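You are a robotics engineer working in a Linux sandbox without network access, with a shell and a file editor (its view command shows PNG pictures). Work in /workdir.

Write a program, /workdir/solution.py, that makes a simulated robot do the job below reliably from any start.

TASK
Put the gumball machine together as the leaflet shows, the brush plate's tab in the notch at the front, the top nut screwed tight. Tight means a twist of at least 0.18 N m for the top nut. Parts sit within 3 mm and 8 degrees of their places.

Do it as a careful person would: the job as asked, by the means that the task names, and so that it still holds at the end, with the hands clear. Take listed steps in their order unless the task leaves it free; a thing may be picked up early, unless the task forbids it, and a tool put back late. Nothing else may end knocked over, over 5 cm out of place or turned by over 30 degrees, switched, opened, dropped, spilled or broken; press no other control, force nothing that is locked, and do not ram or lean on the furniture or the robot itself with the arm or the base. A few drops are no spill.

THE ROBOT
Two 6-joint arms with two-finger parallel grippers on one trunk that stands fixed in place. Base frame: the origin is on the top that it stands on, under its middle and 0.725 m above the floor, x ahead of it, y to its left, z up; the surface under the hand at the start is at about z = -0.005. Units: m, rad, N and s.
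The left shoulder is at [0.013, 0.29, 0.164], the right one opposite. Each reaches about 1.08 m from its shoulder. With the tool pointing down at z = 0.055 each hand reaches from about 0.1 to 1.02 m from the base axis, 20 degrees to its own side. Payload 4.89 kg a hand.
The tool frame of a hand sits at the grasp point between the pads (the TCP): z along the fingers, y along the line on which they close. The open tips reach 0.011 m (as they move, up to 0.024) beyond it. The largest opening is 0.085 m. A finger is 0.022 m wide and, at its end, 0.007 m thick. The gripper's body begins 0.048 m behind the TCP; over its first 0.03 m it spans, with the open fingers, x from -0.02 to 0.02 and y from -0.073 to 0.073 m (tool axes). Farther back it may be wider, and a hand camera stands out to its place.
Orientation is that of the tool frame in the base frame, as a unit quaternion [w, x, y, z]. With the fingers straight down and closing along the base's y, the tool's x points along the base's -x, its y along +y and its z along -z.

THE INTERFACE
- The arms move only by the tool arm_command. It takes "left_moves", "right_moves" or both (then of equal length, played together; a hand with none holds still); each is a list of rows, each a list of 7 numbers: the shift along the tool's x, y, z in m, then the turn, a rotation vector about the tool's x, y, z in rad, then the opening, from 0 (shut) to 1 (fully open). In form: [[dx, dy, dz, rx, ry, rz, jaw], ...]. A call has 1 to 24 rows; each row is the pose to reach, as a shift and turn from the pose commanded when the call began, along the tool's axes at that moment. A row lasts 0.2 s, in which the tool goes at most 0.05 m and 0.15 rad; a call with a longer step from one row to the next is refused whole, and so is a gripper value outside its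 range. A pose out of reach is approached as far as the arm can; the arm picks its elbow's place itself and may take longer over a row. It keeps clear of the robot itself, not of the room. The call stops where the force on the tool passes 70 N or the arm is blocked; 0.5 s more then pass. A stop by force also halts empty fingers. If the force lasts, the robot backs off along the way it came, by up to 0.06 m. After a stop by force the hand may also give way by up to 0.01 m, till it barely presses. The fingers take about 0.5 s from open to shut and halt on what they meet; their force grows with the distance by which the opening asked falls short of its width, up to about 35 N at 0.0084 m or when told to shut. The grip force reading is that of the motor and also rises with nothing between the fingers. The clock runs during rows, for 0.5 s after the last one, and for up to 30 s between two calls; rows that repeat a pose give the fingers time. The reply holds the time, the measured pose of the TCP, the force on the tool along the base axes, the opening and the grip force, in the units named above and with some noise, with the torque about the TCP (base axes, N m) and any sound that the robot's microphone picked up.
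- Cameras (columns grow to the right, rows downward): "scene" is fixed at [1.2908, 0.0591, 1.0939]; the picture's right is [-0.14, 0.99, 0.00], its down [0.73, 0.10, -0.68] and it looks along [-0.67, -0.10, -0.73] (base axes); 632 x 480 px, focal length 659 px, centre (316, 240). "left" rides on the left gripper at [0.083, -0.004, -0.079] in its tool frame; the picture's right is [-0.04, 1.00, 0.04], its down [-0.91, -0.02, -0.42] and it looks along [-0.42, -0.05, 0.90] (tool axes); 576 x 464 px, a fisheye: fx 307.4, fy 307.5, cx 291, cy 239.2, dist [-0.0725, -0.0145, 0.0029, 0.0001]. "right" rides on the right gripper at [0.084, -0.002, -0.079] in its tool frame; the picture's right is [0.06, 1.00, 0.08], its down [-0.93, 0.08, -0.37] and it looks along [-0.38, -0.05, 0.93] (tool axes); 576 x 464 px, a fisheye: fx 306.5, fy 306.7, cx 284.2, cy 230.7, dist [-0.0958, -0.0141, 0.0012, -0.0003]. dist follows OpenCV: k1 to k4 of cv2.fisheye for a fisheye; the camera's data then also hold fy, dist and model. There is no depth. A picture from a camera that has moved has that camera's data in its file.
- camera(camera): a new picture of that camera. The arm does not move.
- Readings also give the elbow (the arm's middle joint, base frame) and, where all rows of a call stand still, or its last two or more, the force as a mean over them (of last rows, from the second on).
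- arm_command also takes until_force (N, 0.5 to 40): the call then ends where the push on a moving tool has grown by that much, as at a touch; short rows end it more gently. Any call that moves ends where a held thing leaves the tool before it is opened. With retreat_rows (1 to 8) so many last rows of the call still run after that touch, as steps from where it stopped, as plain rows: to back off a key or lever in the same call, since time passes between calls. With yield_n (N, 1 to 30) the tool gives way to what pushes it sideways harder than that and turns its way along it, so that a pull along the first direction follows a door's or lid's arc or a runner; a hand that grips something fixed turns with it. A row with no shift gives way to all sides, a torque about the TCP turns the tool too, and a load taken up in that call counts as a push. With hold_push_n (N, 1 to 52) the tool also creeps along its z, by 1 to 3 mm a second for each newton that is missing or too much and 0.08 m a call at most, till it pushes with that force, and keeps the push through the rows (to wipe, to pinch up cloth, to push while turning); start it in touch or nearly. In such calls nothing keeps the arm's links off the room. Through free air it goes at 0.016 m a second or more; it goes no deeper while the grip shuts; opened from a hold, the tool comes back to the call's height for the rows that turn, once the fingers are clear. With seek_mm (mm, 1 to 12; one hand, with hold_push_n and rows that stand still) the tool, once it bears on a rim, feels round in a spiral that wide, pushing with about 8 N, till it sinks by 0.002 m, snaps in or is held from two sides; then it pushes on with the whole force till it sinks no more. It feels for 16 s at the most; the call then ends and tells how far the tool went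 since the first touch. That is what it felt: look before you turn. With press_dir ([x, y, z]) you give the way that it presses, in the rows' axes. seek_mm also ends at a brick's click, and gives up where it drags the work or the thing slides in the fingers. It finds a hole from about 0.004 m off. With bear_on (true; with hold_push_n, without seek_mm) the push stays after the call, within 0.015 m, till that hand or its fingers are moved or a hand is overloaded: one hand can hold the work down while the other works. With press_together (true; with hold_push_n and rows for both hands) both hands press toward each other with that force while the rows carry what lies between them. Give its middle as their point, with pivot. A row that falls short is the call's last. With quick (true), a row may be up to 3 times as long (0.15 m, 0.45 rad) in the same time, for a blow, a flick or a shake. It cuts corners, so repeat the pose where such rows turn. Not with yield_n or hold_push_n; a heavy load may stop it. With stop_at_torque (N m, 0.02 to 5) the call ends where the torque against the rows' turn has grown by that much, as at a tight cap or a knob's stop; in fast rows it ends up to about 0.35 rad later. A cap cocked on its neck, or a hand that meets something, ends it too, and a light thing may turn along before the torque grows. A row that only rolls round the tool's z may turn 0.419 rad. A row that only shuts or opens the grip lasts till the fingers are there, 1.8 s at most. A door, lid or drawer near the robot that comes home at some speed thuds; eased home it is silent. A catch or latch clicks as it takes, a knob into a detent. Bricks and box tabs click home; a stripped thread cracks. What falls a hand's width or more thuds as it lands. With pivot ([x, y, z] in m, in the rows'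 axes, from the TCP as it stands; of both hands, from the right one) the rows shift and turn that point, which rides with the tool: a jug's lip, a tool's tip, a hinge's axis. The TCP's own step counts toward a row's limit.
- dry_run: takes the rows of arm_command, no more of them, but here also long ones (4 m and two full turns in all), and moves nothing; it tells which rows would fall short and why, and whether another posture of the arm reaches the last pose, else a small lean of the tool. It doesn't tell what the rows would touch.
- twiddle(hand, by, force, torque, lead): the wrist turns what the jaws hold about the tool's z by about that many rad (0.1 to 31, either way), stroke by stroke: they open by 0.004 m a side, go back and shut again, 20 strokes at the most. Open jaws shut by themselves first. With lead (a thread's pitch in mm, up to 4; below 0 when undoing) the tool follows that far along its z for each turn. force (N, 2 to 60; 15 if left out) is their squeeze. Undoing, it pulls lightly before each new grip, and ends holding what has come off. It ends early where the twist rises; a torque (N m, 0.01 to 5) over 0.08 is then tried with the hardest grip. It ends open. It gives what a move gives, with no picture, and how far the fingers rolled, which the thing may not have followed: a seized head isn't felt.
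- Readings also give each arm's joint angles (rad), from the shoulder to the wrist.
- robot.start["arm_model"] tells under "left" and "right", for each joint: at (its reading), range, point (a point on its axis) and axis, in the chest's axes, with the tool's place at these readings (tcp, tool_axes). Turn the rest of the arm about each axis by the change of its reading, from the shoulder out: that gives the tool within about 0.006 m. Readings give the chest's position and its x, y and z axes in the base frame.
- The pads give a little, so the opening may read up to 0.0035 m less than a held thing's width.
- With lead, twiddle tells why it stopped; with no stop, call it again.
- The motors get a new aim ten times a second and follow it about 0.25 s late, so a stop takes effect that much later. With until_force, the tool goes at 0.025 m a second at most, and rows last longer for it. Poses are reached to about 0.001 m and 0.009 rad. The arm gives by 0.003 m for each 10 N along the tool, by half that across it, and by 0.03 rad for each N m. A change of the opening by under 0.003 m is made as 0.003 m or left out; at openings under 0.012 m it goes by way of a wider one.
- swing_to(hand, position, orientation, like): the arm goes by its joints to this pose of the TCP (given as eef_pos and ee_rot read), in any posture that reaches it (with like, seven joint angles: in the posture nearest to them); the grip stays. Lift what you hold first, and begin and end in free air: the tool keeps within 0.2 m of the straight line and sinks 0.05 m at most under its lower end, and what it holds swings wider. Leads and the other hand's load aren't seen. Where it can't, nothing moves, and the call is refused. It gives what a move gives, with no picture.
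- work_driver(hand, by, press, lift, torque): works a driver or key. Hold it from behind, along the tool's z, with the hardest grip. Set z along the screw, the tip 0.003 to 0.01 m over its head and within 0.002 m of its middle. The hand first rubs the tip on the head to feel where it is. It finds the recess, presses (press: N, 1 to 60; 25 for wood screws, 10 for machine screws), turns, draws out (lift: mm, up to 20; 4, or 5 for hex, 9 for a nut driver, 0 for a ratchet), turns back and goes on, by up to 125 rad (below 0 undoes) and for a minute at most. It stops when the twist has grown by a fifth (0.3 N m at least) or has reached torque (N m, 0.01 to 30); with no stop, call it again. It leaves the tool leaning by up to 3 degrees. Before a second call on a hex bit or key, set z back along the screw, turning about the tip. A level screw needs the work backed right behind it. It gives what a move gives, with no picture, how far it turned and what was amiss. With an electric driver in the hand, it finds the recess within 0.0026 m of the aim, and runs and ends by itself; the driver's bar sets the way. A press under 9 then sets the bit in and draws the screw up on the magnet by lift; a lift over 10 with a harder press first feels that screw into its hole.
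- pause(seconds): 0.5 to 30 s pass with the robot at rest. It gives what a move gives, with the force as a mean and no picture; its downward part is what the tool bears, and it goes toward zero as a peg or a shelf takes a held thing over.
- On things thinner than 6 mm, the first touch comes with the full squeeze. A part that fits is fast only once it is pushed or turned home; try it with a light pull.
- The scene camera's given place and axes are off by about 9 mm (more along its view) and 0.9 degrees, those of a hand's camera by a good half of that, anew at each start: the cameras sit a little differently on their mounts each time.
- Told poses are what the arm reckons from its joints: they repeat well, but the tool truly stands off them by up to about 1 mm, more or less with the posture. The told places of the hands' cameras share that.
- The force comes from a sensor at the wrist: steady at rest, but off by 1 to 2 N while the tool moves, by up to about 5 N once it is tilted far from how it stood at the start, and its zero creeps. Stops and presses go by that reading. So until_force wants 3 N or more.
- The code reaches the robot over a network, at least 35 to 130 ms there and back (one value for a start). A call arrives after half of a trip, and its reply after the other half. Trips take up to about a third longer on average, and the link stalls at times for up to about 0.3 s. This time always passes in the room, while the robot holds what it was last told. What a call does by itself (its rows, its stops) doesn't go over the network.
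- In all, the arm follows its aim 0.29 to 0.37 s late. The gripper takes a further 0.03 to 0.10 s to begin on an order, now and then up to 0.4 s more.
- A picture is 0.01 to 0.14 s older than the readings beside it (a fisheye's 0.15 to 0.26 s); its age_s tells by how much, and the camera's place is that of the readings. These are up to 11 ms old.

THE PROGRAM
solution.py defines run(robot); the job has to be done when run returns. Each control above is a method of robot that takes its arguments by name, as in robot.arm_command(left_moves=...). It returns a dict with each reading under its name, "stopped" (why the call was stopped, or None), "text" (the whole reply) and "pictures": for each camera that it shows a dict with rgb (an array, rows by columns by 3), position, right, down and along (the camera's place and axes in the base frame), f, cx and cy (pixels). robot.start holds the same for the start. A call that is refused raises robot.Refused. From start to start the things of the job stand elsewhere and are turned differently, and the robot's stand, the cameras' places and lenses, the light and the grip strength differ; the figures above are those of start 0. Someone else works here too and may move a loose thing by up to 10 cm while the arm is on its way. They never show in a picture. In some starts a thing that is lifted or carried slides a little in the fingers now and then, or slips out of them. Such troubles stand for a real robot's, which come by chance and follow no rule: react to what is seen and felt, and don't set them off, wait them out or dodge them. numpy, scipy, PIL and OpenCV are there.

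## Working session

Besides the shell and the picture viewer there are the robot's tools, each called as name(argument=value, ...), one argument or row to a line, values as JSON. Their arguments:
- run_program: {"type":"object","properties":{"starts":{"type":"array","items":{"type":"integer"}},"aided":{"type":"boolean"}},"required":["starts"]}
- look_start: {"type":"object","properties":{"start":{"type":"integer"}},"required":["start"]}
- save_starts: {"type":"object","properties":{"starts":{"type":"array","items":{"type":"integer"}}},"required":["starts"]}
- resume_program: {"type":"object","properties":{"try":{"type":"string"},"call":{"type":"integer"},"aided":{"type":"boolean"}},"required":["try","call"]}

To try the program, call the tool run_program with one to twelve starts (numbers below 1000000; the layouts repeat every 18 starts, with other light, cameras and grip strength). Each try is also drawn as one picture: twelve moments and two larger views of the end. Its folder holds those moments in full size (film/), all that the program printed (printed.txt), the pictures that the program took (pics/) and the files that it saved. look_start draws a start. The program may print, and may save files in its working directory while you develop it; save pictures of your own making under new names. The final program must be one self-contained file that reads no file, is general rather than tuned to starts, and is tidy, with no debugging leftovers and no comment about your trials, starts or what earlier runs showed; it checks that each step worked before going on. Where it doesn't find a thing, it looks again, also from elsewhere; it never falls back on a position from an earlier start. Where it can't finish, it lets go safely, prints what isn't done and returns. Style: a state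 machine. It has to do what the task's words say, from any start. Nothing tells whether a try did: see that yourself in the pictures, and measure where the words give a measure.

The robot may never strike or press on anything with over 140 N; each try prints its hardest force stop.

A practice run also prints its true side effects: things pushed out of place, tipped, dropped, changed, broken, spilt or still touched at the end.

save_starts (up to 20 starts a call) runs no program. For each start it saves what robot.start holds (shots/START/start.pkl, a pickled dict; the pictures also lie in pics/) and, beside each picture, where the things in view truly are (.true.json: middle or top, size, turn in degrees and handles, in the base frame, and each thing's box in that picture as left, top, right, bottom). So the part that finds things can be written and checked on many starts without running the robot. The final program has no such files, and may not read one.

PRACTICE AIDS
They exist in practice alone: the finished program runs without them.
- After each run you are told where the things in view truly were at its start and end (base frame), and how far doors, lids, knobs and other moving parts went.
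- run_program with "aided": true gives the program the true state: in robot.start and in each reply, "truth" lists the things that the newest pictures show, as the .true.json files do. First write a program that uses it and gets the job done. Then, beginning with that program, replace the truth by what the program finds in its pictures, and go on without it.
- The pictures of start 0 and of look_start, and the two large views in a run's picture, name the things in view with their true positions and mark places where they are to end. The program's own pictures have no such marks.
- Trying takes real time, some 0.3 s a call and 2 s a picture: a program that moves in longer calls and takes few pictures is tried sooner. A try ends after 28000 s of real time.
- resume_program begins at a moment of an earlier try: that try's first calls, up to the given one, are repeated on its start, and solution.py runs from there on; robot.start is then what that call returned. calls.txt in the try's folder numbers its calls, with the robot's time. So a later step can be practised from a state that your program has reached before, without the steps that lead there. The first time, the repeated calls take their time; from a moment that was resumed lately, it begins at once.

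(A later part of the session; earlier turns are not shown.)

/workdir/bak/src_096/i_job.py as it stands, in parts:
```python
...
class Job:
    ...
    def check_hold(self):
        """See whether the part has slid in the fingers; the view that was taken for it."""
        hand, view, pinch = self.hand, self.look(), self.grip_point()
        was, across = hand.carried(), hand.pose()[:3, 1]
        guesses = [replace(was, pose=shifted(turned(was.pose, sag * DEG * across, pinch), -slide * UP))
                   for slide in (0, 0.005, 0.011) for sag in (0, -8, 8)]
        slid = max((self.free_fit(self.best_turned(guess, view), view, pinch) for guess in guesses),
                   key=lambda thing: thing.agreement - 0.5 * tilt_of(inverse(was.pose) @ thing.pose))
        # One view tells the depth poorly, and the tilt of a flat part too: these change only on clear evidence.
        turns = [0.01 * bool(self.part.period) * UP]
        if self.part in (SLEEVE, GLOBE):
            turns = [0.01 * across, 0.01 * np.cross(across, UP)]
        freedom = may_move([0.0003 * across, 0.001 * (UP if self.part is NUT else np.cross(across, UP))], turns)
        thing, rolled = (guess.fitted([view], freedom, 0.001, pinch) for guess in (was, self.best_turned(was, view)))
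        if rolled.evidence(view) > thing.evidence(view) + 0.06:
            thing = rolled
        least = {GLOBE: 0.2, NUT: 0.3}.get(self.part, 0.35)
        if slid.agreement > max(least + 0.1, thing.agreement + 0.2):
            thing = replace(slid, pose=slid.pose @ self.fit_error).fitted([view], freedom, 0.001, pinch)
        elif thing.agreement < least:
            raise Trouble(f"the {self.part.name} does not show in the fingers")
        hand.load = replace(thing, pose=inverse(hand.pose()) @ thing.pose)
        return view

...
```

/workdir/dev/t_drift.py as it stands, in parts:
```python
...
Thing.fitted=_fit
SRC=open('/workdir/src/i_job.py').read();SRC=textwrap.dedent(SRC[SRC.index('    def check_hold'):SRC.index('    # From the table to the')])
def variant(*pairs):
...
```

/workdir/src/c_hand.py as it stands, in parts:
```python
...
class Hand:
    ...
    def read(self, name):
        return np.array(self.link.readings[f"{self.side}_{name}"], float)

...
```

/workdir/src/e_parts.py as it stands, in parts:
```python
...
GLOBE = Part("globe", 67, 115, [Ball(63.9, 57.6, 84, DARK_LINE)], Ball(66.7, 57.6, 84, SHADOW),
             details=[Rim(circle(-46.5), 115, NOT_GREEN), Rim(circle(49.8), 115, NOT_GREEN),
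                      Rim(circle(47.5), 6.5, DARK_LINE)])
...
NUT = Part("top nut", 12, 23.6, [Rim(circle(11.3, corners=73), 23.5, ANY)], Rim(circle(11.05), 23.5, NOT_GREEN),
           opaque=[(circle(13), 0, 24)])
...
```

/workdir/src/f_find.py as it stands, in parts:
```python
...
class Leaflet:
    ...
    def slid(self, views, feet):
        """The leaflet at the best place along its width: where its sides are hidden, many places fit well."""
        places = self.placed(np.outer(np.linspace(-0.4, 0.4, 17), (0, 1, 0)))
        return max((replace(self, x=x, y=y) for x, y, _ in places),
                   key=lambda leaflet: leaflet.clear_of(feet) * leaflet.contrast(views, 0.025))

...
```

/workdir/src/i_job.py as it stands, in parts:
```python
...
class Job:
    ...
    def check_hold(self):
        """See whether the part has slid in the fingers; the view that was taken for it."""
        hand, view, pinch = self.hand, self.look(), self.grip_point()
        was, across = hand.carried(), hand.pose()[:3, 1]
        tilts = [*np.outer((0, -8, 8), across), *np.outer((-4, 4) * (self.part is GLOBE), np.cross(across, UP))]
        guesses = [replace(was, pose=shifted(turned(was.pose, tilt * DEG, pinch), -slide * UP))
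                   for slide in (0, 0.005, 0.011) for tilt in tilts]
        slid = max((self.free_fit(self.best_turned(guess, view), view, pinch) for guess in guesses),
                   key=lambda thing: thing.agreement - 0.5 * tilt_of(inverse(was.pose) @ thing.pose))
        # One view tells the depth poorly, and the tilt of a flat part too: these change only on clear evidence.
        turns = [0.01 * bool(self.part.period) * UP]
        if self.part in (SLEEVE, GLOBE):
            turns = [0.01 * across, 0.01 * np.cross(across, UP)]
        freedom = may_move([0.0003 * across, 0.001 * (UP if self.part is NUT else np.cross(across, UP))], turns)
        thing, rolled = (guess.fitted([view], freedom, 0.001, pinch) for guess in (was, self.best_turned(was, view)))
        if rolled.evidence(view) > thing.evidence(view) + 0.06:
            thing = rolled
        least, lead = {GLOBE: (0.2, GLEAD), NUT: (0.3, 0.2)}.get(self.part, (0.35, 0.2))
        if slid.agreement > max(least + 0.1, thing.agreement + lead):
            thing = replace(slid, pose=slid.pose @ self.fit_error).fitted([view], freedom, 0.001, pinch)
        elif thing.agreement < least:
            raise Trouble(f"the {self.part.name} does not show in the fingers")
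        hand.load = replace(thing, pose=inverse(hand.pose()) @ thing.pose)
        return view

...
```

```bash
cd /workdir && python - <<'E'
p='src/i_job.py'
s=open(p).read()
s=s.replace("""        least, lead = {GLOBE: (0.2, GLEAD), NUT: (0.3, 0.2)}.get(self.part, (0.35, 0.2))
        if slid.agreement > max(least + 0.1, thing.agreement + lead):""","""        least = {GLOBE: 0.2, NUT: 0.3}.get(self.part, 0.35)
        if slid.agreement > max(least + 0.1, thing.agreement + 0.2):""")
open(p,'w').write(s)
E
diff -r src bak/src_096; wc -l src/*; sed -n 1,153p src/i_job.py
```

```text
diff -r src/i_job.py bak/src_096/i_job.py
158,160c158,159
<         tilts = [*np.outer((0, -8, 8), across), *np.outer((-4, 4) * (self.part is GLOBE), np.cross(across, UP))]
<         guesses = [replace(was, pose=shifted(turned(was.pose, tilt * DEG, pinch), -slide * UP))
<                    for slide in (0, 0.005, 0.011) for tilt in tilts]
---
>         guesses = [replace(was, pose=shifted(turned(was.pose, sag * DEG * across, pinch), -slide * UP))
>                    for slide in (0, 0.005, 0.011) for sag in (0, -8, 8)]
   116 src/a_head.py
   298 src/b_plan.py
   133 src/c_hand.py
   289 src/d_view.py
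   359 src/e_parts.py
   214 src/f_find.py
   287 src/g_bench.py
   277 src/h_grips.py
   598 src/i_job.py
  2571 total


# ---------------------------------------------------------------------------------------------
# The job
# ---------------------------------------------------------------------------------------------

class State(Enum):
    SURVEY = auto()     # find the base, the parts and the leaflets
    CHOOSE = auto()     # choose a hand and a grip for the next part
    SIGHT = auto()      # see just where the machine stands
    APPROACH = auto()   # go over the part and look at it again
    GRASP = auto()
    STAND_UP = auto()   # turn a part upright that had fallen over
    PINCH = auto()      # lift a part that lies upside down or hangs askew
    TOPPLE = auto()     # let it sink onto the table, right side up
    SET_DOWN = auto()   # put it on the table, to take it anew
    NUDGE = auto()      # push it out of a place that is too narrow for the fingers
    CARRY = auto()      # bring it over the rod
    AIM = auto()        # look at the part in the hand, and line it up with the rod
    LOWER = auto()      # feel the way down to its seat
    RELEASE = auto()
    PRESS = auto()      # push the gasket home
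    SCREW = auto()      # start the nut on its thread
    TIGHTEN = auto()
    INSPECT = auto()    # see that the part sits in its place
    NEXT = auto()       # go on to the next part
    RETRY = auto()      # lift the part off the machine, to aim anew
    RECOVER = auto()    # get the hand free after a step that failed
    SEEK = auto()       # find a part that was lost
    FINISH = auto()
    DONE = auto()


TOUCH = 4               # N; a touch that the force sensor tells from its noise
MOST_SETBACKS = 10      # for each part
MOST_ATTEMPTS = 20      # to take a part
THREAD_PITCH = 1.0      # mm
TORQUES = (0.28, 0.28, 0.28, 0.28, 0.25, 0.22, 0.22, 0.2, 0.19, 0.19)   # N m; weak fingers slip at the higher ones


def twist_reached(stopped, asked):
    """The torque that a twiddle came to, by why it stopped."""
    told = re.search(r"at about ([0-9.]+) N m", stopped)
    return float(told[1]) if told else asked * ("torque asked" in stopped)


class Job:
    """Each state is the method of that name; it returns the next state, or raises Trouble."""

    def __init__(self, robot):
        self.bench = Bench(robot)
        self.state, self.attempts, self.setbacks = State.SURVEY, 0, 0
        self.grip, self.failed = None, []   # the grip in use; those that came to nothing on this part
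        self.spot = None                    # where the part is to be set down; None: it goes on the machine
        self.way_back = None                # the spot and the yaw at which it was taken off the table
        self.topple_at = None               # the stance in which a pinched part touches the table
        self.sightings = []                 # views of the part from the hand's way down to it
        self.lost_at = None
        self.felt_seat = False              # whether the hand has felt the part reach its seat
        self.fit_error = np.eye(4)          # of a free fit to the part in the hand

    def run(self):
        while self.state is not State.DONE:
            self.state = self.act()

    def act(self):
        try:
            return getattr(self, self.state.name.lower())()
        except (Trouble, ArithmeticError, LookupError, ValueError, cv2.error) as trouble:
            print(f"{self.state.name}: {trouble}")
            self.setbacks += 3 if self.state is State.SEEK else 1
            if isinstance(trouble, NoGrip):
                return State.NUDGE
            if self.setbacks > MOST_SETBACKS + 2 or self.grip is None:
                return State.FINISH
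            self.failed.append(self.grip)
            return State.RETRY if self.state in (State.LOWER, State.SCREW) and self.setbacks % 2 else State.RECOVER

    @property
    def step(self):
        return STEPS[len(self.bench.built)]

    @property
    def part(self):
        return self.step.part

    @property
    def hand(self):
        return self.grip.hand

    @property
    def base(self):
        return self.bench.things[BASE]

    def look(self):
        return self.bench.look(self.hand, close=True)

    def metres(self, size):
        return size * self.bench.scale * MM

    def height(self):
        """Where the held part's foot is on the machine."""
        return (self.hand.carried().position[2] - self.base.position[2]) / self.metres(1)

    def over_part(self, height):
        grip, middle = self.grip, self.bench.things[self.part].middle
        foot = middle + self.metres(grip.step.part.middle_height) * tool_axes(grip.pick_yaw, grip.tip)[:, 2]
        return grip.stance(foot + height * grip.way_out, grip.pick_yaw, self.bench.scale, grip.tip)

    def holding_at(self, height):
        """The tool's pose that holds the part upright over its goal, with its foot at this height."""
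        goal, held = self.base.pose if self.spot is None else self.spot, self.hand.load.pose
        tool = frame(axes=tool_axes(self.grip.place_yaw, self.grip.lean))
        tool = turned(tool, tilt_of(tool @ held) * unit(np.cross((tool @ held)[:3, 2], UP)), np.zeros(3))
        if self.part.period:
            likenesses = 360 / self.part.period
            tool = turned(tool, wrap(likenesses * (yaw_of(goal) - yaw_of(tool @ held))) / likenesses * UP, np.zeros(3))
        return shifted(tool, goal[:3, 3] + self.metres(height) * UP - (tool @ held)[:3, 3])

    def rise(self, **options):
        """Go straight up: off the table, or off the machine till all is over its rod; whether it was stopped."""
        hand = self.hand
        lowest = hand.carried().position if hand.load else apply(hand.pose(), (-PAD_HALF_WIDTH, 0, PAD_TIP))
        at_machine = length((lowest - self.base.position)[:2]) < 0.08
        way = self.bench.table + (self.metres(OVER_ROD) if at_machine else LOW if hand.load else 0.15) - lowest[2]
        return way > 0.002 and hand.move(shifted(hand.pose(), way * UP), rest=1, **options)

    def go_over_rod(self):
        above = self.grip.stance(self.base.point(OVER_ROD + 15), self.grip.place_yaw, self.bench.scale)
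        self.bench.make_way(self.hand, [above])
        self.bench.travel(self.hand, above)

    # The part in the hand

    def free_fit(self, thing, view, pinch):
        """The held part, fitted with all the freedom that it has between the pads."""
        ahead, across, along = self.hand.pose()[:3, :3].T
        turns = [0.05 * across, 0.02 * np.cross(across, UP), 0.1 * bool(self.part.period) * UP]
        freedom = may_move([0.005 * (self.part is not NUT) * ahead, 0.0001 * across, 0.005 * along], turns)
        for reach in (0.005, 0):
            thing = thing.fitted([view], freedom, reach, pinch)
        return thing

    def grip_point(self):
        """The point at which the pads hold the part."""
        aside = self.grip.side * self.metres(self.step.aside) * self.hand.pose()[:3, 1]
        return self.hand.carried().point(self.step.low + 5) + aside

    def best_turned(self, thing, view):
        spins = np.arange(-21, 22, 3) * DEG if self.part.period else [0]
        guesses = [replace(thing, pose=thing.pose @ upright((0, 0, 0), spin)) for spin in spins]
        return guesses[np.argmax([guess.evidence(view) for guess in guesses] - 0.3 * np.abs(spins))]
```

```bash
cd /workdir && sed -n 223,720p src/i_job.py
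```

```text
    def take(self, stance, skew):
        """Bring the fingers round the part and shut them; held askew, it may be wider by skew."""
        hand, part, width = self.hand, self.part, self.metres(self.grip.step.width)
        hand.grip(width + skew + self.grip.step.spare * MM)
        goal = hand.arm.pose(stance)
        hand.move(shifted(goal, 0.025 * self.grip.way_out))
        if hand.feel(goal[:3, 3] - hand.pose()[:3, 3], TOUCH):
            if length((hand.pose() - goal)[:3, 3]) > 0.003:
                raise Trouble(f"the fingers met something on their way to the {part.name}")
            hand.move(shifted(hand.pose(), 0.002 * self.grip.way_out))
        if not -0.0035 < hand.grip(0) - width < skew + 0.003 or hand.shut():
            raise Trouble(f"the fingers did not close on the {part.name}")
        thing = self.bench.things.pop(part)
        hand.load = replace(thing, pose=inverse(hand.pose()) @ thing.pose)

    def grasp(self):
        bench, hand, part, thing = self.bench, self.hand, self.part, self.bench.things[self.part]
        self.take(self.over_part(0), 0.006 * bool(self.grip.step.part.tip))
        if thing.part.tip:
            return State.STAND_UP
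        view = self.look()
        if part is NUT and self.sightings:      # too small for one view to tell its depth; heights count from its foot
            thing = thing.fitted([*self.sightings, view], on_the_level(part, 0.002), 0.004)
            bench.table = self.base.pose[2, 3] = thing.position[2]
        if part is GLOBE:                       # the pads tilt it as they shut
            thing = self.free_fit(thing, view, self.grip_point())
        else:
            thing = thing.fitted([view], on_the_level(part, growth=0.02 * (part is GASKET)), 0.005)
        hand.load = replace(thing, pose=inverse(hand.pose()) @ thing.pose)
        self.fit_error = inverse(self.free_fit(thing, view, self.grip_point()).pose) @ thing.pose
        if not bench.on_machine(thing.position):
            self.way_back = thing.pose, self.grip.pick_yaw
        hand.move(shifted(hand.pose(), 0.015 * UP), 0.04)
        self.rise()
        taken = hand.carried()
        self.check_hold()
        if length(hand.carried().middle - taken.middle) > 0.005:
            raise Trouble(f"the {part.name} has slid in the fingers")
        return State.CARRY if self.spot is None else State.SET_DOWN

    def stand_up(self):
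        hand, grip = self.hand, self.grip
        turn, middle = -grip.tip * hand.pose()[:3, 1], hand.carried().middle
        grip.tip, self.way_back = 0.0, (self.spot, grip.place_yaw)
        foot = middle - self.metres(grip.step.part.middle_height) * UP
        hand.load = Thing(grip.step.part, inverse(turned(hand.pose(), turn, middle)) @ frame(foot), self.bench.scale)
        hand.move(shifted(hand.pose(), (self.bench.table + LOW - foot[2]) * UP), 0.05)
        poses = [turned(hand.pose(), share * turn, hand.carried().middle) for share in np.linspace(0, 1, 24)]
        if turn.any() and self.bench.space(hand).clearance([*map(hand.arm.stance_of, poses)]).min() > 0.003:
            hand.play(poses)
        return State.SET_DOWN

    def let_go(self):
        self.hand.load = None
        self.hand.move(shifted(self.hand.pose(), 0.0005 * UP))
        self.hand.grip(self.metres(self.grip.step.width) + 0.75 * self.grip.step.spare * MM)

    def pinch(self):
        self.grip, picks, self.topple_at = plan_pinch(self.bench, self.bench.things[self.part], self.failed)
        self.bench.make_way(self.hand, [picks[-1], picks[0], self.topple_at])
        self.hand.grip(0.02)
        self.bench.travel(self.hand, picks[-1], [self.part])
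        self.take(picks[0], 0.001)
        self.rise()
        return State.TOPPLE

    def topple(self):
        hand = self.hand
        self.bench.travel(hand, raised(self.topple_at, 0.05))
        hand.feel(-0.08 * UP, TOUCH)
        self.lost_at = np.append(hand.carried().middle[:2], self.bench.table)
        self.let_go()
        if self.grip.step.slant:
            hand.feel(-BACK_OFF * unit(hand.pose()[:3, 2] + 0.2 * UP), 8)
        self.rise()
        hand.grip(MAX_OPENING)
        return State.SEEK

    def set_down(self):
        self.bench.carry(self.hand, self.holding_at(LOW / self.metres(1)), 0)
        with contextlib.suppress(Trouble):
            self.check_hold()
        self.hand.move(self.holding_at(30), rest=1)
        if not self.hand.feel(-self.metres(55) * UP, TOUCH):
            raise Trouble(f"the {self.part.name} met no table")
        thing = self.hand.carried()
        self.lost_at = np.append(thing.position[:2], self.bench.table)
        self.bench.things[self.part] = replace(thing, pose=upright(self.lost_at, yaw_of(thing.pose)))
        self.let_go()
        self.rise()
        return State.SEEK if self.setbacks else State.CHOOSE

    def nudge(self):
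        self.grip, first, last = plan_nudge(self.bench, self.step)
        hand = self.hand
        self.bench.make_way(hand, [raised(first, HOVER), first, last])
        hand.grip(0)
        self.bench.travel(hand, raised(first, HOVER))
        for stance in (first, last):
            if hand.feel((hand.arm.pose(stance) - hand.pose())[:3, 3], TOUCH):
                break
        self.lost_at = np.append(hand.pose()[:2, 3], self.bench.table)
        self.rise()
        hand.grip(MAX_OPENING)
        return State.SEEK

    def carry(self):
        self.bench.carry(self.hand, self.holding_at(OVER_ROD), self.metres(BASE.radius + self.part.radius + 30))
        return State.AIM

    # Onto the machine

    def seated(self, step):
        """A step's part as it is to sit on the machine."""
        looks = replace(GASKET, column=(COLLAR_RADIUS, COLLAR_TOP - step.seat)) if step.part is GASKET else step.part
        return Thing(looks, shifted(self.base.pose, self.metres(step.seat) * UP), self.bench.scale)

    def past_load(self, view):
        return view.without(self.hand.carried().solids()) if self.hand.load else view

    def look_past(self, view, guide):
        """Two views of the guide past the held part, with the hand turned as it is for this view."""
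        bench, hand, above = self.bench, self.hand, self.hand.pose()
        shifts = np.concatenate([reach * heading(all_round(18)) for reach in (0.03, 0.06, 0.09, 0.12)])
        stances = np.array([hand.arm.stance_of(shifted(above, shift)) for shift in shifts])
        room = bench.space(hand).clearance(np.linspace(hand.stance(), stances, 6))
        view = self.past_load(view)
        sight = [replace(guide, pose=shifted(guide.pose, -shift)).outline(view)[3] for shift in shifts]
        sight = np.where(room.min(0) > min(0.015, room[0, 0] - 0.001), sight, 0)
        worth = np.outer(sight, sight) * np.clip(length(shifts - shifts[:, None]), 0.01, 0.15)
        views = []
        for chosen in np.unravel_index(np.argmax(worth), worth.shape) if worth.any() else ():
            hand.follow([hand.stance(), stances[chosen]])
            views.append(self.past_load(self.look()))
        return views

    def guide(self):
        """What shows best where the machine stands."""
        return self.seated(STEPS[PARTS.index(LID)]) if LID in self.bench.built else self.base

    def follow_machine(self, views, reach=0.006):
        """Take the machine's place from these views; whether they allow that it is there."""
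        guide = self.guide()
        seen = guide.fitted(views, on_the_level(guide.part, 0.001), reach)
        if seen.agreement < 0.4:
            return not seen.seen
        self.base.pose = seen.pose @ inverse(guide.pose) @ self.base.pose
        self.base.pose[2, 3] = self.bench.table
        return True

    def sight(self):
        """The hand is turned as it will be with the part, so that its camera errs alike on part and machine."""
        if not self.hand.load:
            self.go_over_rod()
        if not self.follow_machine(self.look_past(self.look(), self.guide())):
            raise Trouble("the machine is not where it was")
        return State.AIM if self.hand.load else State.APPROACH

    def aim(self):
        guide = self.guide()
        guide = guide.fitted([self.past_load(self.check_hold())], on_the_level(guide.part), 0)
        if guide.seen and guide.agreement < 0.4:
            raise Trouble("the machine is not where it was")
        self.rise()
        self.hand.move(self.holding_at(OVER_ROD), rest=1)
        self.check_hold()
        return State.LOWER

    def taps(self):
        """Poses just above the place where the part has met something, from which it may go past that."""
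        pose, axis = shifted(self.hand.pose(), 0.002 * UP), self.hand.carried().position
        pitch = 0.0005 if self.part is WHEEL else 0.0008
        around = [shifted(pose, pitch * ring * out) for ring in (1, 2, 3) for out in heading(all_round(5 * ring))]
        if self.part is PLATE and self.height() < COLLAR_TOP + 1:       # its tab has missed the notch
            return [turned(pose, turn * DEG * UP, axis) for turn in (0, 2, -2, 4, -4)] + around * (self.setbacks > 2)
        return [pose] + around

    def lower(self):
        hand, step = self.hand, self.step
        while self.height() > step.entry + 9:
            if hand.move(self.holding_at(max(self.height() - 100, step.entry + 6)), 0.025, until_force=6):
                raise Trouble(f"the {self.part.name} met something above its guide")
        self.check_hold()
        line = self.holding_at(step.entry + 4)
        hand.move(line, rest=1)
        deepest, last_touch, taps, tried = np.inf, np.inf, [], 0
        when_down = State.SCREW if self.part is NUT else State.RELEASE
        for _ in range(90):
            stroke = self.metres(np.clip(self.height() - step.stop + 6, 6, 45))
            touched = hand.feel((line - hand.pose())[:3, 3] * (1, 1, 0) - stroke * UP, step.push)
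            height = self.height()
            if height < step.seat - 4.5:
                raise Trouble(f"the {self.part.name} met nothing at its seat")
            if not touched:
                continue
            went_on = height < deepest - 2
            if height < step.stop + (5 if self.part is NUT and went_on and taps else 2.3):
                self.felt_seat = height < last_touch - 2.5
                return when_down
            if went_on:
                deepest, taps, tried = height, self.taps(), 0
            if tried >= 5 and height < step.stop + step.slack:
                return when_down
            if tried == len(taps):
                break
            line, last_touch, tried = taps[tried], height, tried + 1
            hand.move(line, rest=1)
        raise Trouble(f"the {self.part.name} does not go down to its seat")

    def release(self):
        self.let_go()
        self.rise()
        return State.PRESS if self.part is GASKET else State.INSPECT

    def press(self):
        """Walk the gasket down the collar with the shut fingers, on two opposite sides by turns, till it is flat."""
        hand, stances = plan_press(self.bench)
        self.grip.hand, poses, tops = hand, [hand.arm.pose(stance) for stance in stances], [OVER_COLLAR, 98]
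        hand.grip(0)
        self.bench.make_way(hand, [raised(stances[0], 0.16), *stances[::5]])
        self.bench.travel(hand, raised(stances[0], 0.16))
        hand.move(poses[0], rest=1)
        for force in np.minimum(np.arange(14, 50, 3), 32).tolist():
            hand.feel(self.metres(tops[-1] - force / 1.7 - OVER_COLLAR) * UP, force)
            tops.append(OVER_COLLAR + (hand.pose()[2, 3] - poses[0][2, 3]) / self.metres(1))
            hand.move(poses[0])
            self.felt_seat = max(tops[-6:]) + np.ptp(tops[-6:]) / 2 < self.step.seat + 13
            if self.felt_seat:
                break
            hand.play(poses + poses[-1:])
            poses.reverse()
        self.rise()
        return State.INSPECT

    def screw(self):
        hand, axis, stroke = self.hand, self.hand.carried().position, 2.5
        for angle in (max(stroke - 2.9 - hand.stance()[TURN], 0.3), -stroke):
            hand.play([turned(hand.pose(), share * angle * UP, axis) for share in np.linspace(0.05, 1, 20)],
                      hold_push_n=4)
        before = self.height()
        hand.feel(0.006 * UP, 7)
        if self.height() > before + 1.5:
            raise Trouble("the top nut did not catch its thread")
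        self.let_go()
        return State.TIGHTEN

    def tighten(self):
        hand, rolled, tight = self.hand, 0.0, 0
        if length((hand.pose()[:3, 3] - self.base.position)[:2]) > 0.005 or abs(hand.stance()[LEAN]) > 0.1:
            self.go_over_rod()
        for torque in TORQUES:
            foot = max(self.step.stop - THREAD_PITCH * rolled / (2 * np.pi), self.step.seat)
            yaw = azimuth(hand.pose()[:3, 1]) - np.pi / 2
            hand.move(frame(self.base.point(foot + 7) + PAD_TIP * UP, tool_axes(yaw, 0)))
            reply = self.bench.link.call("twiddle", hand=hand.side, by=15, torque=torque, lead=THREAD_PITCH)
            hand.opening = float(hand.read("width"))
            rolled += reply["fingers rolled"]
            tight = tight + 1 if twist_reached(reply["stopped"] or "", torque) >= min(torque, 0.22) else 0
            if tight == 2:
                hand.move(shifted(hand.pose(), 0.04 * UP))
                return State.INSPECT
        raise Trouble("the top nut does not come tight")

    def find_on_machine(self, views):
        """The part as it lies on its seat, or has stuck above that."""
        seated, step = self.seated(self.step), self.step
        heights = np.arange(0, {GASKET: 25, GLOBE: 18}.get(self.part, 12), 3.5)
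        yaws = {WHEEL: range(0, 120, 6), PLATE: range(-20, 21, 5)}.get(self.part, [0])
        guesses = [replace(seated, pose=seated.pose @ upright(self.metres(height) * UP, yaw * DEG))
                   for height in heights for yaw in yaws]
        turns = 0.05 * np.diag([self.part not in (GLOBE, NUT)] * 2 + [bool(self.part.period)])
        freedom = may_move(0.005 * np.eye(3), turns)
        fits = [thing.fitted(views, freedom, 0.01 if step.aside else 0.003).fitted(views, freedom, 0)
                for thing in (seated, likeliest(guesses, views, 0.002))]
        return max(fits, key=lambda thing: thing.agreement)

    def sits(self, thing):
        """Whether a part was seen to be in its place, with no side of it standing proud."""
        seated, likenesses = self.seated(self.step), 360 / (self.part.period or 1)
        offset, error = thing.middle - seated.middle, inverse(seated.pose) @ thing.pose
        proud = offset[2] + self.metres(self.part.radius) * tilt_of(error)
        limit = (min(self.step.proud, np.inf if self.felt_seat else 5.5) + 0.3 * self.setbacks) * MM
        return (thing.agreement > 0.35 and length(offset[:2]) < 0.006 and proud < limit
                and abs(wrap(likenesses * yaw_of(error))) < likenesses * 7 * DEG)

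    def inspect(self):
        self.hand.grip(MAX_OPENING)
        views = [self.look()]
        views += self.look_past(views[0], self.seated(self.step))
        self.follow_machine([view.without(self.seated(self.step).solids()) for view in views])
        if not self.sits(self.find_on_machine(views)):
            raise Trouble(f"the {self.part.name} does not show in its place")
        return State.NEXT

    def next(self):
        self.bench.things.pop(self.part, None)
        self.bench.built.append(self.part)
        self.attempts, self.setbacks, self.failed = 0, 0, []
        return State.CHOOSE if len(self.bench.built) < len(STEPS) else State.FINISH

    # When a step has failed

    def put_down(self):
        """Lower the load onto whatever is under it."""
        with contextlib.suppress(Trouble):
            self.hand.feel((self.bench.table - 0.005 - self.hand.carried().position[2]) * UP, TOUCH)

    def bare_spot(self):
        """A spot with room to set the load down, and the hand's yaw there."""
        thing, turns = self.hand.carried(), wrap(all_round(24))
        yaws = azimuth(self.hand.pose()[:3, 1]) - np.pi / 2 + turns
        places = [*itertools.islice(self.bench.free_spots(self.part, thing), self.setbacks % 4, 60, 4)]
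        worth = np.minimum([room_at(self.bench, self.grip, place, yaws)[0] for place in places], 0.04)
        place, turn = np.unravel_index(np.argmax(worth - 0.004 * np.abs(turns)), worth.shape)
        return upright(places[place], yaw_of(thing.pose) + turns[turn]), yaws[turn]

    def retry(self):
        if not self.hand.load or self.hand.shut() or self.rise(until_force=10):
            return State.RECOVER
        return State.SIGHT

    def recover(self):
        hand = self.hand
        if hand.load and hand.load.part in PINCHES:
            self.put_down()
        if hand.load and not hand.shut() and not self.rise(until_force=10):
            self.spot, yaw = self.way_back or self.bare_spot()
            self.grip, self.way_back = replace(self.grip, place_yaw=yaw), None
            return State.SET_DOWN
        last_seen = hand.carried() if hand.load else self.bench.things.get(self.part, self.base)
        self.lost_at = np.append(last_seen.middle[:2], self.bench.table)
        if hand.opening < MAX_OPENING:
            self.let_go()
            with contextlib.suppress(Trouble):
                hand.move(shifted(hand.pose(), 0.03 * self.grip.way_out))
                self.rise()
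            hand.grip(MAX_OPENING)
        return State.SEEK

    def seek(self):
        if self.setbacks > MOST_SETBACKS:
            return State.FINISH
        bench, part = self.bench, self.part
        views = bench.look_twice(self.base.point(self.step.seat + part.middle_height), 0.29)
        if not self.follow_machine(views, 0.012) and self.find_on_machine(views).agreement < 0.45:
            views = bench.measure_base()
        if not bench.find(part, views) and length(self.lost_at - self.base.position) < 0.2:
            thing = self.find_on_machine(views)
            if thing.agreement > 0.45:
                offset = apply(inverse(self.base.sized), thing.position) / MM
                if part in (GASKET, NUT) and length(offset[:2]) < 4 and offset[2] < self.step.stop + 1.5:
                    bench.things.pop(part, None)
                    return State.PRESS if part is GASKET else State.TIGHTEN
                bench.things[part] = thing
                return State.NEXT if self.sits(thing) else State.CHOOSE
            if part is GASKET and (thing := hanging_gasket(views, self.base.position, bench.scale)).agreement > 0.3:
                bench.things[part] = thing
                return State.CHOOSE
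        bench.track_down(part, views, self.lost_at)
        return State.CHOOSE

    def finish(self):
        for hand in self.bench.hands:
            with contextlib.suppress(Trouble):
                if hand.load:
                    self.put_down()
                    self.let_go()
                    self.rise()
                self.bench.draw_in(hand)
        missing = [part.name for part in PARTS if part not in self.bench.built]
        print("not fitted: " + ", ".join(missing) if missing else "the gumball machine is put together")
        return State.DONE


def run(robot):
    Job(robot).run()
```

```bash
cd /workdir && cat dev/build.sh; sed -n 1,140p dev/wrap.py; ls runs | tail -15; sed -n 1,60p src/h_grips.py
```

```text
#!/bin/bash
# usage: build.sh "python statements" [extra file]
cd /workdir; cat src/*.py dev/wrap.py $2 > solution.py; echo "$1" >> solution.py; python -c "import ast;ast.parse(open('solution.py').read())"


# ---- development wrapper ----
import pickle,time,os,sys,glob,traceback
np.set_printoptions(precision=4,suppress=True,linewidth=200)
class Dv: calls=0;robot=None;pics=0;job=None;stop=None;resume=None;scene=()
def _ids(): return {**{'P'+k:v for k,v in globals().items() if isinstance(v,Part)},**{'S%d'%i:s for i,s in enumerate(STEPS)},**{'T'+s.name:s for s in State},**{'C'+k:v for k,v in globals().items() if isinstance(v,type) and v.__module__==Part.__module__},'robot':Dv.robot}
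def dump(o,f):
    I={id(v):k for k,v in _ids().items() if v is not None}
    class P(pickle.Pickler):
        def persistent_id(s,x): return I.get(id(x))
    with open(f,'wb') as h: P(h).dump(o)
def undump(f):
    I=_ids()
    class U(pickle.Unpickler):
        def persistent_load(s,k): return I[k]
    return U(open(f,'rb')).load()
Lens.__getstate__=lambda s:{**{k:v for k,v in vars(s).items() if k!='all_rays'},'_shape':s.all_rays.shape}
def _set(s,d): h,w,_=d.pop('_shape');vars(s).update(d);s.all_rays=s.rays(np.stack(np.meshgrid(np.arange(w),np.arange(h)),-1))
Lens.__setstate__=_set
View.__getstate__=lambda s:{k:v for k,v in vars(s).items() if k in('rgb','lens','told','balls','solids')}
def _setv(s,d): vars(s).update(d);s.smooth=cv2.GaussianBlur(s.rgb.astype(np.float32),(0,0),0.8);s.clear=s.unblocked()
View.__setstate__=_setv
def note(tag,*a):
    if a and isinstance(a[0],Thing):
        t,w=a[:2];R=a[2][:3,:3] if len(a)>2 else np.eye(3)
        print('   ',tag,t.part.name,'pic',Dv.pics-1,'agree %.2f seen %.2f'%(t.agreement,t.seen),'shift',((t.position-w.position)@R*1e3).round(2),'turn',(rotation_vector(t.pose[:3,:3]@w.pose[:3,:3].T)@R/DEG).round(2),'at',t.position)
    else: print('   ',tag,*a)
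_call=Link.call
def call(s,control,**k):
    Dv.calls+=1;r=_call(s,control,**k)
    with open('replies.txt','a') as f: f.write(f'--- {Dv.calls} {control} { {a:b for a,b in k.items() if "moves" not in a} }\n{r.get("text")}\n')
    for l in r.get('text','').split('\n'):
        if re_sound(l): print('    !',Dv.calls,l)
    return r
def re_sound(l): return any(w in l for w in('sound','heard','click','thud','crack','left the','slip'))
Link.call=call
_look=Bench.look
def look(s,hand,close=False):
    v=_look(s,hand,close);j=Dv.job
    dump(dict(view=v,side=hand.side,tool=hand.pose(),state=j.state.name,things=s.things,built=s.built,held=hand.load,grip=j.grip and {k:v for k,v in vars(j.grip).items() if k!='hand'},scale=s.scale,table=s.table,call=Dv.calls,readings={k:v for k,v in s.link.readings.items() if k not in('pictures','arm_model')}),'pic%03d.pkl'%Dv.pics);Dv.pics+=1
    return v
Bench.look=look
_act=Job.act
def act(s):
    n=len(s.bench.built)
    rd=s.bench.link.readings;s.bench.link.readings={k:v for k,v in rd.items() if k!='pictures'}
    ov,s.bench.overview=s.bench.overview,[]
    if ov and not os.path.exists('overview.pkl'): dump(ov,'overview.pkl')
    dump((s,Dv.calls,Dv.pics),'state%d.pkl'%Dv.calls) if not os.path.exists('state%d.pkl'%Dv.calls) else None
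    s.bench.overview=ov
    print('[call %d t %.0f real %.0f] %d %s'%(Dv.calls,rd['time'],time.time()-Dv.t0,n,s.state.name),flush=True)
    if Dv.stop and (n,s.state.name)==Dv.stop and Dv.acted: return State.DONE
    Dv.acted=True
    r=_act(s)
    if s.state is State.CHOOSE and s.grip: print('    grip',s.grip.hand.side,s.grip.hold,s.grip.side,'yaws %.0f %.0f room %.0f'%(s.grip.pick_yaw/DEG,s.grip.place_yaw/DEG,s.grip.room*1e3),'' if s.spot is None else s.spot[:2,3])
    return r
Job.act=act
def run(robot):
    Dv.robot=robot;Dv.t0=time.time();Dv.acted=False
    if Dv.resume:
        Dv.job,Dv.calls,Dv.pics=undump(glob.glob('/workdir/runs/%s*/state%d.pkl'%Dv.resume)[0]);Dv.job.bench.link.readings=robot.start;Dv.job.bench.overview=undump(glob.glob('/workdir/runs/%s*/overview.pkl'%Dv.resume[0])[0])
    else: Dv.job=Job(robot)
    try: (probe if 'probe' in globals() else Job.run)(Dv.job)
    except Exception: traceback.print_exc(file=sys.stdout)
def tru(j,*names):
    r=j.bench.link.call('camera',camera='scene')
    print('    TRUE',[(t['name'],t['centre'],t['foot_top_z'],t['yaw']) for t in r.get('truth',[]) if any(n in t['name'] for n in names)])

NM={'lid':'gumball machine lid','base':'gumball machine base'}
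def vs_truth(t):
    T=[x for x in (getattr(Dv,'truth',None) or []) if x['name']==NM.get(t.part.name,t.part.name)]
    if not T: return ''
    c=apply(t.sized,np.array([{'brush plate':16.5,'base':6.3}.get(t.part.name,0),0,t.part.height/2])*MM)
    return 'true-est %s tall %+.0f'%(((np.array(T[0]['centre'])-c)*1e3).round(0),np.diff(T[0]['foot_top_z'])[0]*1e3-t.part.height*t.scale)+(' yaw %.0f'%(wrap((360/t.part.period)*((T[0]['yaw']-90)*DEG-yaw_of(t.pose)))*t.part.period/360/DEG) if t.part.period else '')
_call2=Link.call
def call2(s,control,**k):
    r=_call2(s,control,**k)
    if control=='camera': Dv.truth=r.get('truth')
    if control=='twiddle': print('    twiddle',k['torque'],r['fingers rolled'],r['stopped'])
    return r
Link.call=call2
_fit=Thing.fitted
def fitted(s,*a,**k):
    r=_fit(s,*a,**k);who=sys._getframe(1).f_code.co_name
    if who in('approach','grasp','follow_machine','check_base','aim'): print('    fit %s pic %d agree %.2f seen %.2f shift'%(s.part.name,Dv.pics-1,r.agreement,r.seen),((r.position-s.position)*1e3).round(1),'yaw %.1f'%(wrap(yaw_of(r.pose)-yaw_of(s.pose))/DEG),vs_truth(r))
    if who=='free_fit': Dv.free=max(getattr(Dv,'free',0),r.agreement)
    return r
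Thing.fitted=fitted
_ch=Job.check_hold
def check_hold(s):
    w=s.hand.load;Dv.free=0
    try: return _ch(s)
    finally:
        t=s.hand.load;p=s.step.low+5;d=(t.point(p)-w.point(p))*1e3;a=rotation_vector(t.pose[:3,:3]@w.pose[:3,:3].T)/DEG
        print('    %s pic %d agree %.2f free %.2f slide'%('SLID' if length(d)>1.5 or length(a)>2 else 'hold',Dv.pics-1,t.agreement,Dv.free),d.round(1),'turn',a.round(1),vs_truth(s.hand.carried()))
Job.check_hold=check_hold
_feel=Hand.feel
def feel(s,shift,force):
    f=s.read('force');r=_feel(s,shift,force);j=Dv.job
    if j.state.name!='GRASP' or r: print('    feel',r,'h %.1f'%(j.height() if s.load else (apply(s.pose(),(-PAD_HALF_WIDTH,0,PAD_TIP))[2]-j.bench.table)/j.metres(1)),'df',(s.read('force')-f).round(1))
    return r
Hand.feel=feel

_follow=Hand.follow
def follow(s,path,*a):
    if s.load and sys._getframe(1).f_code.co_name!='look_past': print('    route',np.array(path)[:,:4].round(2).tolist() if a else 'planner')
    return _follow(s,path,*a)
Hand.follow=follow
_find=Bench.find
def find(s,part,views,*a,**k):
    r=_find(s,part,views,*a,**k)
    if Dv.job and Dv.job.state.name!='SURVEY': t=s.things.get(part);print('    find',part.name,'pic',Dv.pics-1,r and ('%.2f'%t.agreement,t.part.tip,t.middle,t.pose[:3,2],vs_truth(t)))
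    return r
Bench.find=find
import builtins
def print(*a,**k):
    if Dv.robot is None: return builtins.print(*a,**k)
    with open('log.txt','a') as f:
        builtins.print(*a,**k,file=f)
        e=sys.exc_info()[1]
        if e is not None and not isinstance(e,Trouble): traceback.print_exc(file=f)
_sits=Job.sits
def sits(s,t):
    r=_sits(s,t);w=s.seated(s.step);e=inverse(w.pose)@t.pose
    print('    sits',r,t.part.name,'pic %d agree %.2f seen %.1f off'%(Dv.pics-1,t.agreement,t.seen),((t.middle-w.middle)*1e3).round(1),'tilt %.1f yaw %.1f'%(tilt_of(e)/DEG,yaw_of(e)/DEG),vs_truth(w))
    return r
Job.sits=sits
096_start772
096_start773
096_start774
096_start775
096_start776
096_start777
096_start778
096_start779
096_start780
096_start781
097_start780
098_start780
099_start780
100_start780
101_start780


# ---------------------------------------------------------------------------------------------
# How each part is held, and where it goes (mm at scale 1)
# ---------------------------------------------------------------------------------------------

@dataclass
class Step:
    part: Part
    holds: tuple        # each a lean of the hand (degrees) and how far the pads' lower corner passes the axis
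    width: float        # of what the pads close on
    aside: float        # of the grip from the part's axis: rings are taken by their wall
    low: float          # height of the pads' lower corner on the part
    entry: float = 0    # height on the machine at which the part's foot meets its guide
    stop: float = 0     # height down to which the hand can bring it
    seat: float = 0     # height at which it ends
    push: float = 4     # N, with which it is slid down its guide
    slack: float = 0    # so far above its stop it is safe in its guide
    proud: float = 5    # so far over its seat a side of it may seem to stand, by the errors of sight alone
    depth: float = 0    # how far the pads may pass its axis (of a ring, its wall) when it lies on its side
    spare: float = 16   # by so much the fingers open wider than width
    slant: float = 0    # degrees by which its upper face is turned over before it is let go


FROM_ABOVE = (0, -11)
TABLE_HOLDS = ((15, -8), FROM_ABOVE, (27, -5), (36, -2), (48, 0))
NUDGE_HOLDS = ((0, -19), (25, -18), (-25, -18))
RIGHTING_LEANS = (45, -45, 52, -38, 58, -32)
BACK_OFF = 0.06         # m, by which the fingers draw out from under a part that leans on them
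NUDGE_LENGTH = 0.11     # m
ROD_TOP, OVER_ROD, COLLAR_RADIUS, COLLAR_TOP, OVER_COLLAR = 227, 252, 45.1, 93.5, 107
STEPS = [
    Step(WHEEL, ((56, 6), (50, 0)), 14, 0, 12.3, ROD_TOP, 70.3, 70.3, push=7, slack=12, proud=4.5),
    Step(PLATE, ((56, 5), (50, 0)), 24, 0, 5.5, ROD_TOP, 82, 82, slack=3.5, proud=5.5),
    Step(SLEEVE, ((31, -3), (45, 6)), 14.3, 0, 54, ROD_TOP, 98, 98, push=7, slack=14, proud=4, depth=6.5),
    Step(GASKET, ((56, 2), (42, 0), (34, -2)), 8.2, 50.3, 2, COLLAR_TOP, 91, 70.5, proud=9),
    Step(GLOBE, ((42, -1), FROM_ABOVE), 4, 48.3, 104, COLLAR_TOP, 77.7, 77.7, slack=11, proud=9, depth=15.5),
    Step(LID, ((50, 4), (35, -1), FROM_ABOVE), 23.8, 0, 20, ROD_TOP, 186, 186, push=7, slack=5),
    Step(NUT, (FROM_ABOVE,), 24, 0, 4, ROD_TOP, 222, 216.7, slack=3.5, depth=10.5)]

# Parts that lie upside down or hang askew are pinched by a wall; low counts from their upper face, and
# with aside below zero the wall is that at their back.
PINCHES = {
    UPTURNED_WHEEL: Step(WHEEL, ((-47, 0),), 5.6, 38.5, -5, spare=7, slant=113),
    UPTURNED_PLATE: Step(PLATE, ((-47, 0),), 6.3, -10.3, -7, spare=8, slant=113),
    UPTURNED_LID: Step(LID, ((-47, 0),), 3.4, 43.2, -6, spare=10, slant=115),
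    HANGING_GASKET: Step(GASKET, (FROM_ABOVE, (25, -5), (-25, -5), (45, 0), (-45, 0)), 8.2, 50.3, -6)}


@dataclass
class Grip:
    """A way to carry a step's part.

    side tells on which side of a ring's axis the hand is; tip is how far the part leans where it is picked up.
    """
    hand: Hand
    step: Step
    hold: tuple
    side: int
    pick_yaw: float = 0.0
```

```bash
cd /workdir && cat runs/096_start780/printed.txt; ls runs/09[7-9]_start780 runs/10[01]_start780 | head -80; cat dev/t_gh2.py; cat dev/t_gh3.py; cat dev/pics.py
```

```text
CARRY: the globe slipped out of the fingers
INSPECT: the globe does not show in its place
SEEK: not found: globe
SEEK: not found: globe
SEEK: not found: globe
not fitted: globe, lid, top nut
runs/097_start780:
calls.txt
film
film.png
pics
printed.txt
solution.py

runs/098_start780:
calls.txt
film
film.png
pics
printed.txt
solution.py

runs/099_start780:
calls.txt
film
film.png
pics
printed.txt
solution.py

runs/100_start780:
calls.txt
film
film.png
pics
printed.txt
solution.py

runs/101_start780:
calls.txt
film
film.png
log.txt
overview.pkl
pic000.pkl
pic001.pkl
pic002.pkl
pic003.pkl
pic004.pkl
pic005.pkl
pic006.pkl
pic007.pkl
pic008.pkl
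pic009.pkl
pic010.pkl
pic011.pkl
pic012.pkl
pic013.pkl
pic014.pkl
pic015.pkl
pics
printed.txt
replies.txt
solution.py
state0.pkl
state32.pkl
state39.pkl
exec(open('/workdir/dev/t_gh.py').read())
s=undump('/tmp/gh_096_start780_0.pkl');j=setup(s);l0=j.hand.load;ims=[]
for p in s['pics']:
    j.bench.link.readings=p['readings'];j.look=lambda:p['view'];j.check_hold();t=j.hand.carried();v=p['view']
    if p['i'] in(320,324):
        keep=j.hand.load;j.hand.load=l0;was=j.hand.carried();pinch=j.grip_point();y=j.hand.pose()[:3,1]*j.grip.side;R=[]
        for roll in (0,3,6,9):
          for slide in (0,.004,.008):
            for sag in (-6,0,6):
                g=replace(was,pose=shifted(turned(was.pose,sag*DEG*y+roll*DEG*np.cross(y,UP),pinch),-slide*UP));f=j.free_fit(g,v,pinch);R.append((f.agreement,roll,slide,sag,f))
        R.sort(key=lambda r:-r[0])
        for r in R[:8]: print(p['i'],'%.2f'%r[0],r[1:4],errs(j,r[4],p).round(1),'tilt %.1f'%(tilt_of(r[4].pose)/DEG))
        j.hand.load=keep
        for th in (t,R[0][4]):
            im=cv2.resize(v.rgb,None,fx=3,fy=3,interpolation=cv2.INTER_CUBIC);im=np.uint8(np.clip((im-120.)*1.6+120,0,255))
            for q in th.outline(v)[1]: cv2.circle(im,tuple(np.int32(q*3+1)),1,(255,0,255),-1)
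            ims.append(im[690:1300,330:1060])
mont(ims,2,scale=1)
import sys;B=sys.argv[1:];sys.argv=['x']
exec(open('/workdir/dev/t_gh.py').read())
GLEAD=float(B[0]);rng=np.random.default_rng(0);E={0:[],1:[]}
for f in sorted(glob.glob('/tmp/gh_*.pkl')):
    s=undump(f);j=setup(s);p=s['pics'][0]
    j.bench.link.readings=p['readings'];j.look=lambda:p['view']
    try: j.check_hold()
    except Trouble: continue
    l0=j.hand.load;T=j.hand.pose();y=T[:3,1]*j.grip.side;pert=rng.uniform(2,9),rng.uniform(0,7),rng.normal()*3
    l1=replace(l0,pose=inverse(T)@shifted(turned(T@l0.pose,-pert[1]*DEG*np.cross(y,UP)+pert[2]*DEG*y,j.grip_point()),pert[0]*MM*UP))
    for mode,l in enumerate((l0,l1)):
        j.hand.load=l;out=[]
        for p in s['pics'][1:4]:
            j.bench.link.readings=p['readings'];j.look=lambda:p['view']
            try: j.check_hold();ok=''
            except Trouble: ok='!!'
            t=j.hand.carried();e=errs(j,t,p)
            out.append('%s%s%d a%.0f(%.0f,%.0f,%.0f)t%.0f/%.0f'%(ok,p['st'][0],p['i'],t.agreement*100,*e,tilt_of(t.pose)/DEG,p['tall']/2.9))
        if len(out)==3:
            E[mode].append(e)
            if max(length(e[:2]),abs(e[2])/2.5)>3: print(s['run'][:3]+s['run'][-4:],np.round(pert) if mode else '',*out,flush=True)
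for m,e in E.items(): e=np.array(e);print(m,len(e),'mean',e.mean(0).round(2),'rms',np.sqrt((e**2).mean(0)).round(2))
exec(open('/workdir/dev/off.py').read())
exec(open('/workdir/dev/wrap.py').read())
def pic(run,i): return undump(glob.glob(f'/workdir/runs/{run}*/pic{i:03d}.pkl')[0])
def held(p): return replace(p['held'],pose=p['tool']@p['held'].pose)
def show(run,I,cols=3,scale=.8): mont([pic(run,i)['view'].rgb for i in I],cols,scale=scale)
if len(sys.argv)>2 and sys.argv[0].endswith('pics.py'):
    if os.path.exists('/tmp/v.png'): os.remove('/tmp/v.png')
    show(sys.argv[1],[int(a) for a in sys.argv[2:]])
def state(run,c):
    j=undump(glob.glob(f'/workdir/runs/{run}*/state{c}.pkl')[0])[0]
    for f in glob.glob(f'/workdir/runs/{run}*/overview.pkl')[:bool(c)]: j.bench.overview=undump(f)
    return j
def sideview(p,h=(60,110),r=70,res=.2,g=5,c=None):
    v=p['view'];b=p['things'][BASE];s=p['scale'];c=b.position if c is None else c;a=azimuth(v.eye-c)
    return plane(dict(rgb=v.rgb),c,s*heading(a+np.pi/2),s*UP,(-r,r),h,res,.8,g,v.pixels)
def job_after_survey(run):
    j=state(run,0);b=j.bench;P=[];i=0
    while True:
        try: p=pic(run,i)
        except IndexError: return None
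        if p['state']!='SURVEY': break
        P.append(p);i+=1
    f=glob.glob(f'/workdir/runs/{run}*')[0]+'/survey.pkl'
    if os.path.exists(f): L,b.leaflets=undump(f)
    else:
        L={}
        for h in b.hands:
            own=[q['view'] for q in P[:10] if q['side']==h.side];L[h.side]=own[0].lens
            for v in own: v.lens=own[0].lens
            calibrate_aim(own);calibrate_place(own,h.mount,h.read('width'));calibrate_colour(own)
        for q in P[10:]+[p]: L[q['side']]=q['view'].lens
    for q in P: q['view'].lens=L[q['side']];q['view'].clear=q['view'].unblocked()
    b.overview=[q['view'] for q in P];b.things,b.scale,b.table=p['things'],p['scale'],p['table'];b.link.readings=P[-1]['readings'];b.handled=set()
    if not os.path.exists(f): b.leaflets=[replace(l,table=b.table) for l in find_leaflets(b.overview[:10],FEET)];dump((L,b.leaflets),f)
    return j
RUNS18=["042_start126",'037_start37','042_start128','037_start39','041_start58','042_start131','037_start42']+['041_start%d'%i for i in (79,80,81,82)]+['042_start137']+['041_start%d'%i for i in range(84,90)]
FEET=np.array([(.06,.42,.03),(.06,-.42,.03)])
```

```bash
cd /workdir && cat runs/101_start780/log.txt | head -60; sed -n 312,350p runs/096_start780/calls.txt | cut -c1-220; cat runs/100_start780/printed.txt | head -60 | cut -c1-250
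```

```text
[call 0 t 0 real 0] 0 SURVEY
[call 32 t 91 real 93] 0 CHOOSE
    grip right (50, 0) 0 yaws 236 291 room 9 
[call 32 t 91 real 93] 0 SIGHT
    fit base pic 15 agree 0.87 seen 1.99 shift [ 0.4 -0.9  1.7] yaw -0.0 true-est [ 0.  1. -1.] tall -1 yaw -1
[call 39 t 109 real 109] 0 APPROACH
312 633.8 s arm_command
313 635.2 s arm_command
314 636.4 s arm_command
315 637.9 s arm_command
316 638.8 s arm_command
317 640.2 s arm_command
318 641.8 s arm_command
319 643.4 s arm_command
320 643.5 s camera
321 645.8 s arm_command
322 645.9 s camera
323 648.7 s arm_command
324 648.9 s camera
325 651.5 s arm_command
326 651.6 s camera
327 655.0 s arm_command
328 655.1 s camera
329 665.3 s arm_command
330 665.4 s camera
331 675.4 s arm_command
332 675.5 s camera
333 685.2 s arm_command
334 685.4 s camera
335 692.0 s arm_command
336 692.1 s camera
337 701.0 s arm_command
338 701.2 s camera
339 710.5 s arm_command
340 710.6 s camera
341 719.2 s arm_command
342 719.4 s camera
343 728.6 s arm_command
344 728.8 s camera
345 736.1 s arm_command
346 740.5 s arm_command
347 740.6 s camera
348 747.9 s arm_command
349 748.1 s camera
350 757.7 s arm_command
['right_eef_pos: [0.5698, -0.1889, 0.2371]', 'right_ee_rot: [0.185, 0.777, -0.524, 0.297]', 'right_force: [-0.5, 3.5, -1.6]', 'right_moment: [-0.34, -0.05, 0.02]', 'right_width: 0.0029', 'right_grasp_force: 33.6', 'right_joint angles: [0.469, 0.251, 
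{'name': 'candy wheel', 'centre': [0.618, -0.179, 0.078], 'size': [0.083, 0.083, 0.027], 'yaw': -137.0, 'foot_top_z': [0.065, 0.092]}
{'name': 'brush plate', 'centre': [0.633, -0.174, 0.085], 'size': [0.08, 0.059, 0.017], 'yaw': 104.0, 'foot_top_z': [0.076, 0.093]}
{'name': 'rod sleeve', 'centre': [0.617, -0.178, 0.133], 'size': [0.028, 0.028, 0.08], 'yaw': 164.0, 'foot_top_z': [0.093, 0.173]}
{'name': 'gasket', 'centre': [0.618, -0.178, 0.069], 'size': [0.109, 0.109, 0.008], 'yaw': 110.0, 'foot_top_z': [0.065, 0.072]}
{'name': 'globe', 'centre': [0.611, -0.18, 0.152], 'size': [0.134, 0.134, 0.115], 'yaw': -23.0, 'foot_top_z': [0.084, 0.221]}
['right_eef_pos: [0.5699, -0.1891, 0.2368]', 'right_ee_rot: [0.185, 0.777, -0.524, 0.297]', 'right_force: [-0.4, 3.3, -1.8]', 'right_mean force: [-0.31, 3.35, -1.62]', 'right_moment: [-0.32, -0.04, 0.02]', 'right_width: 0.0029', 'right_grasp_force: 3
```

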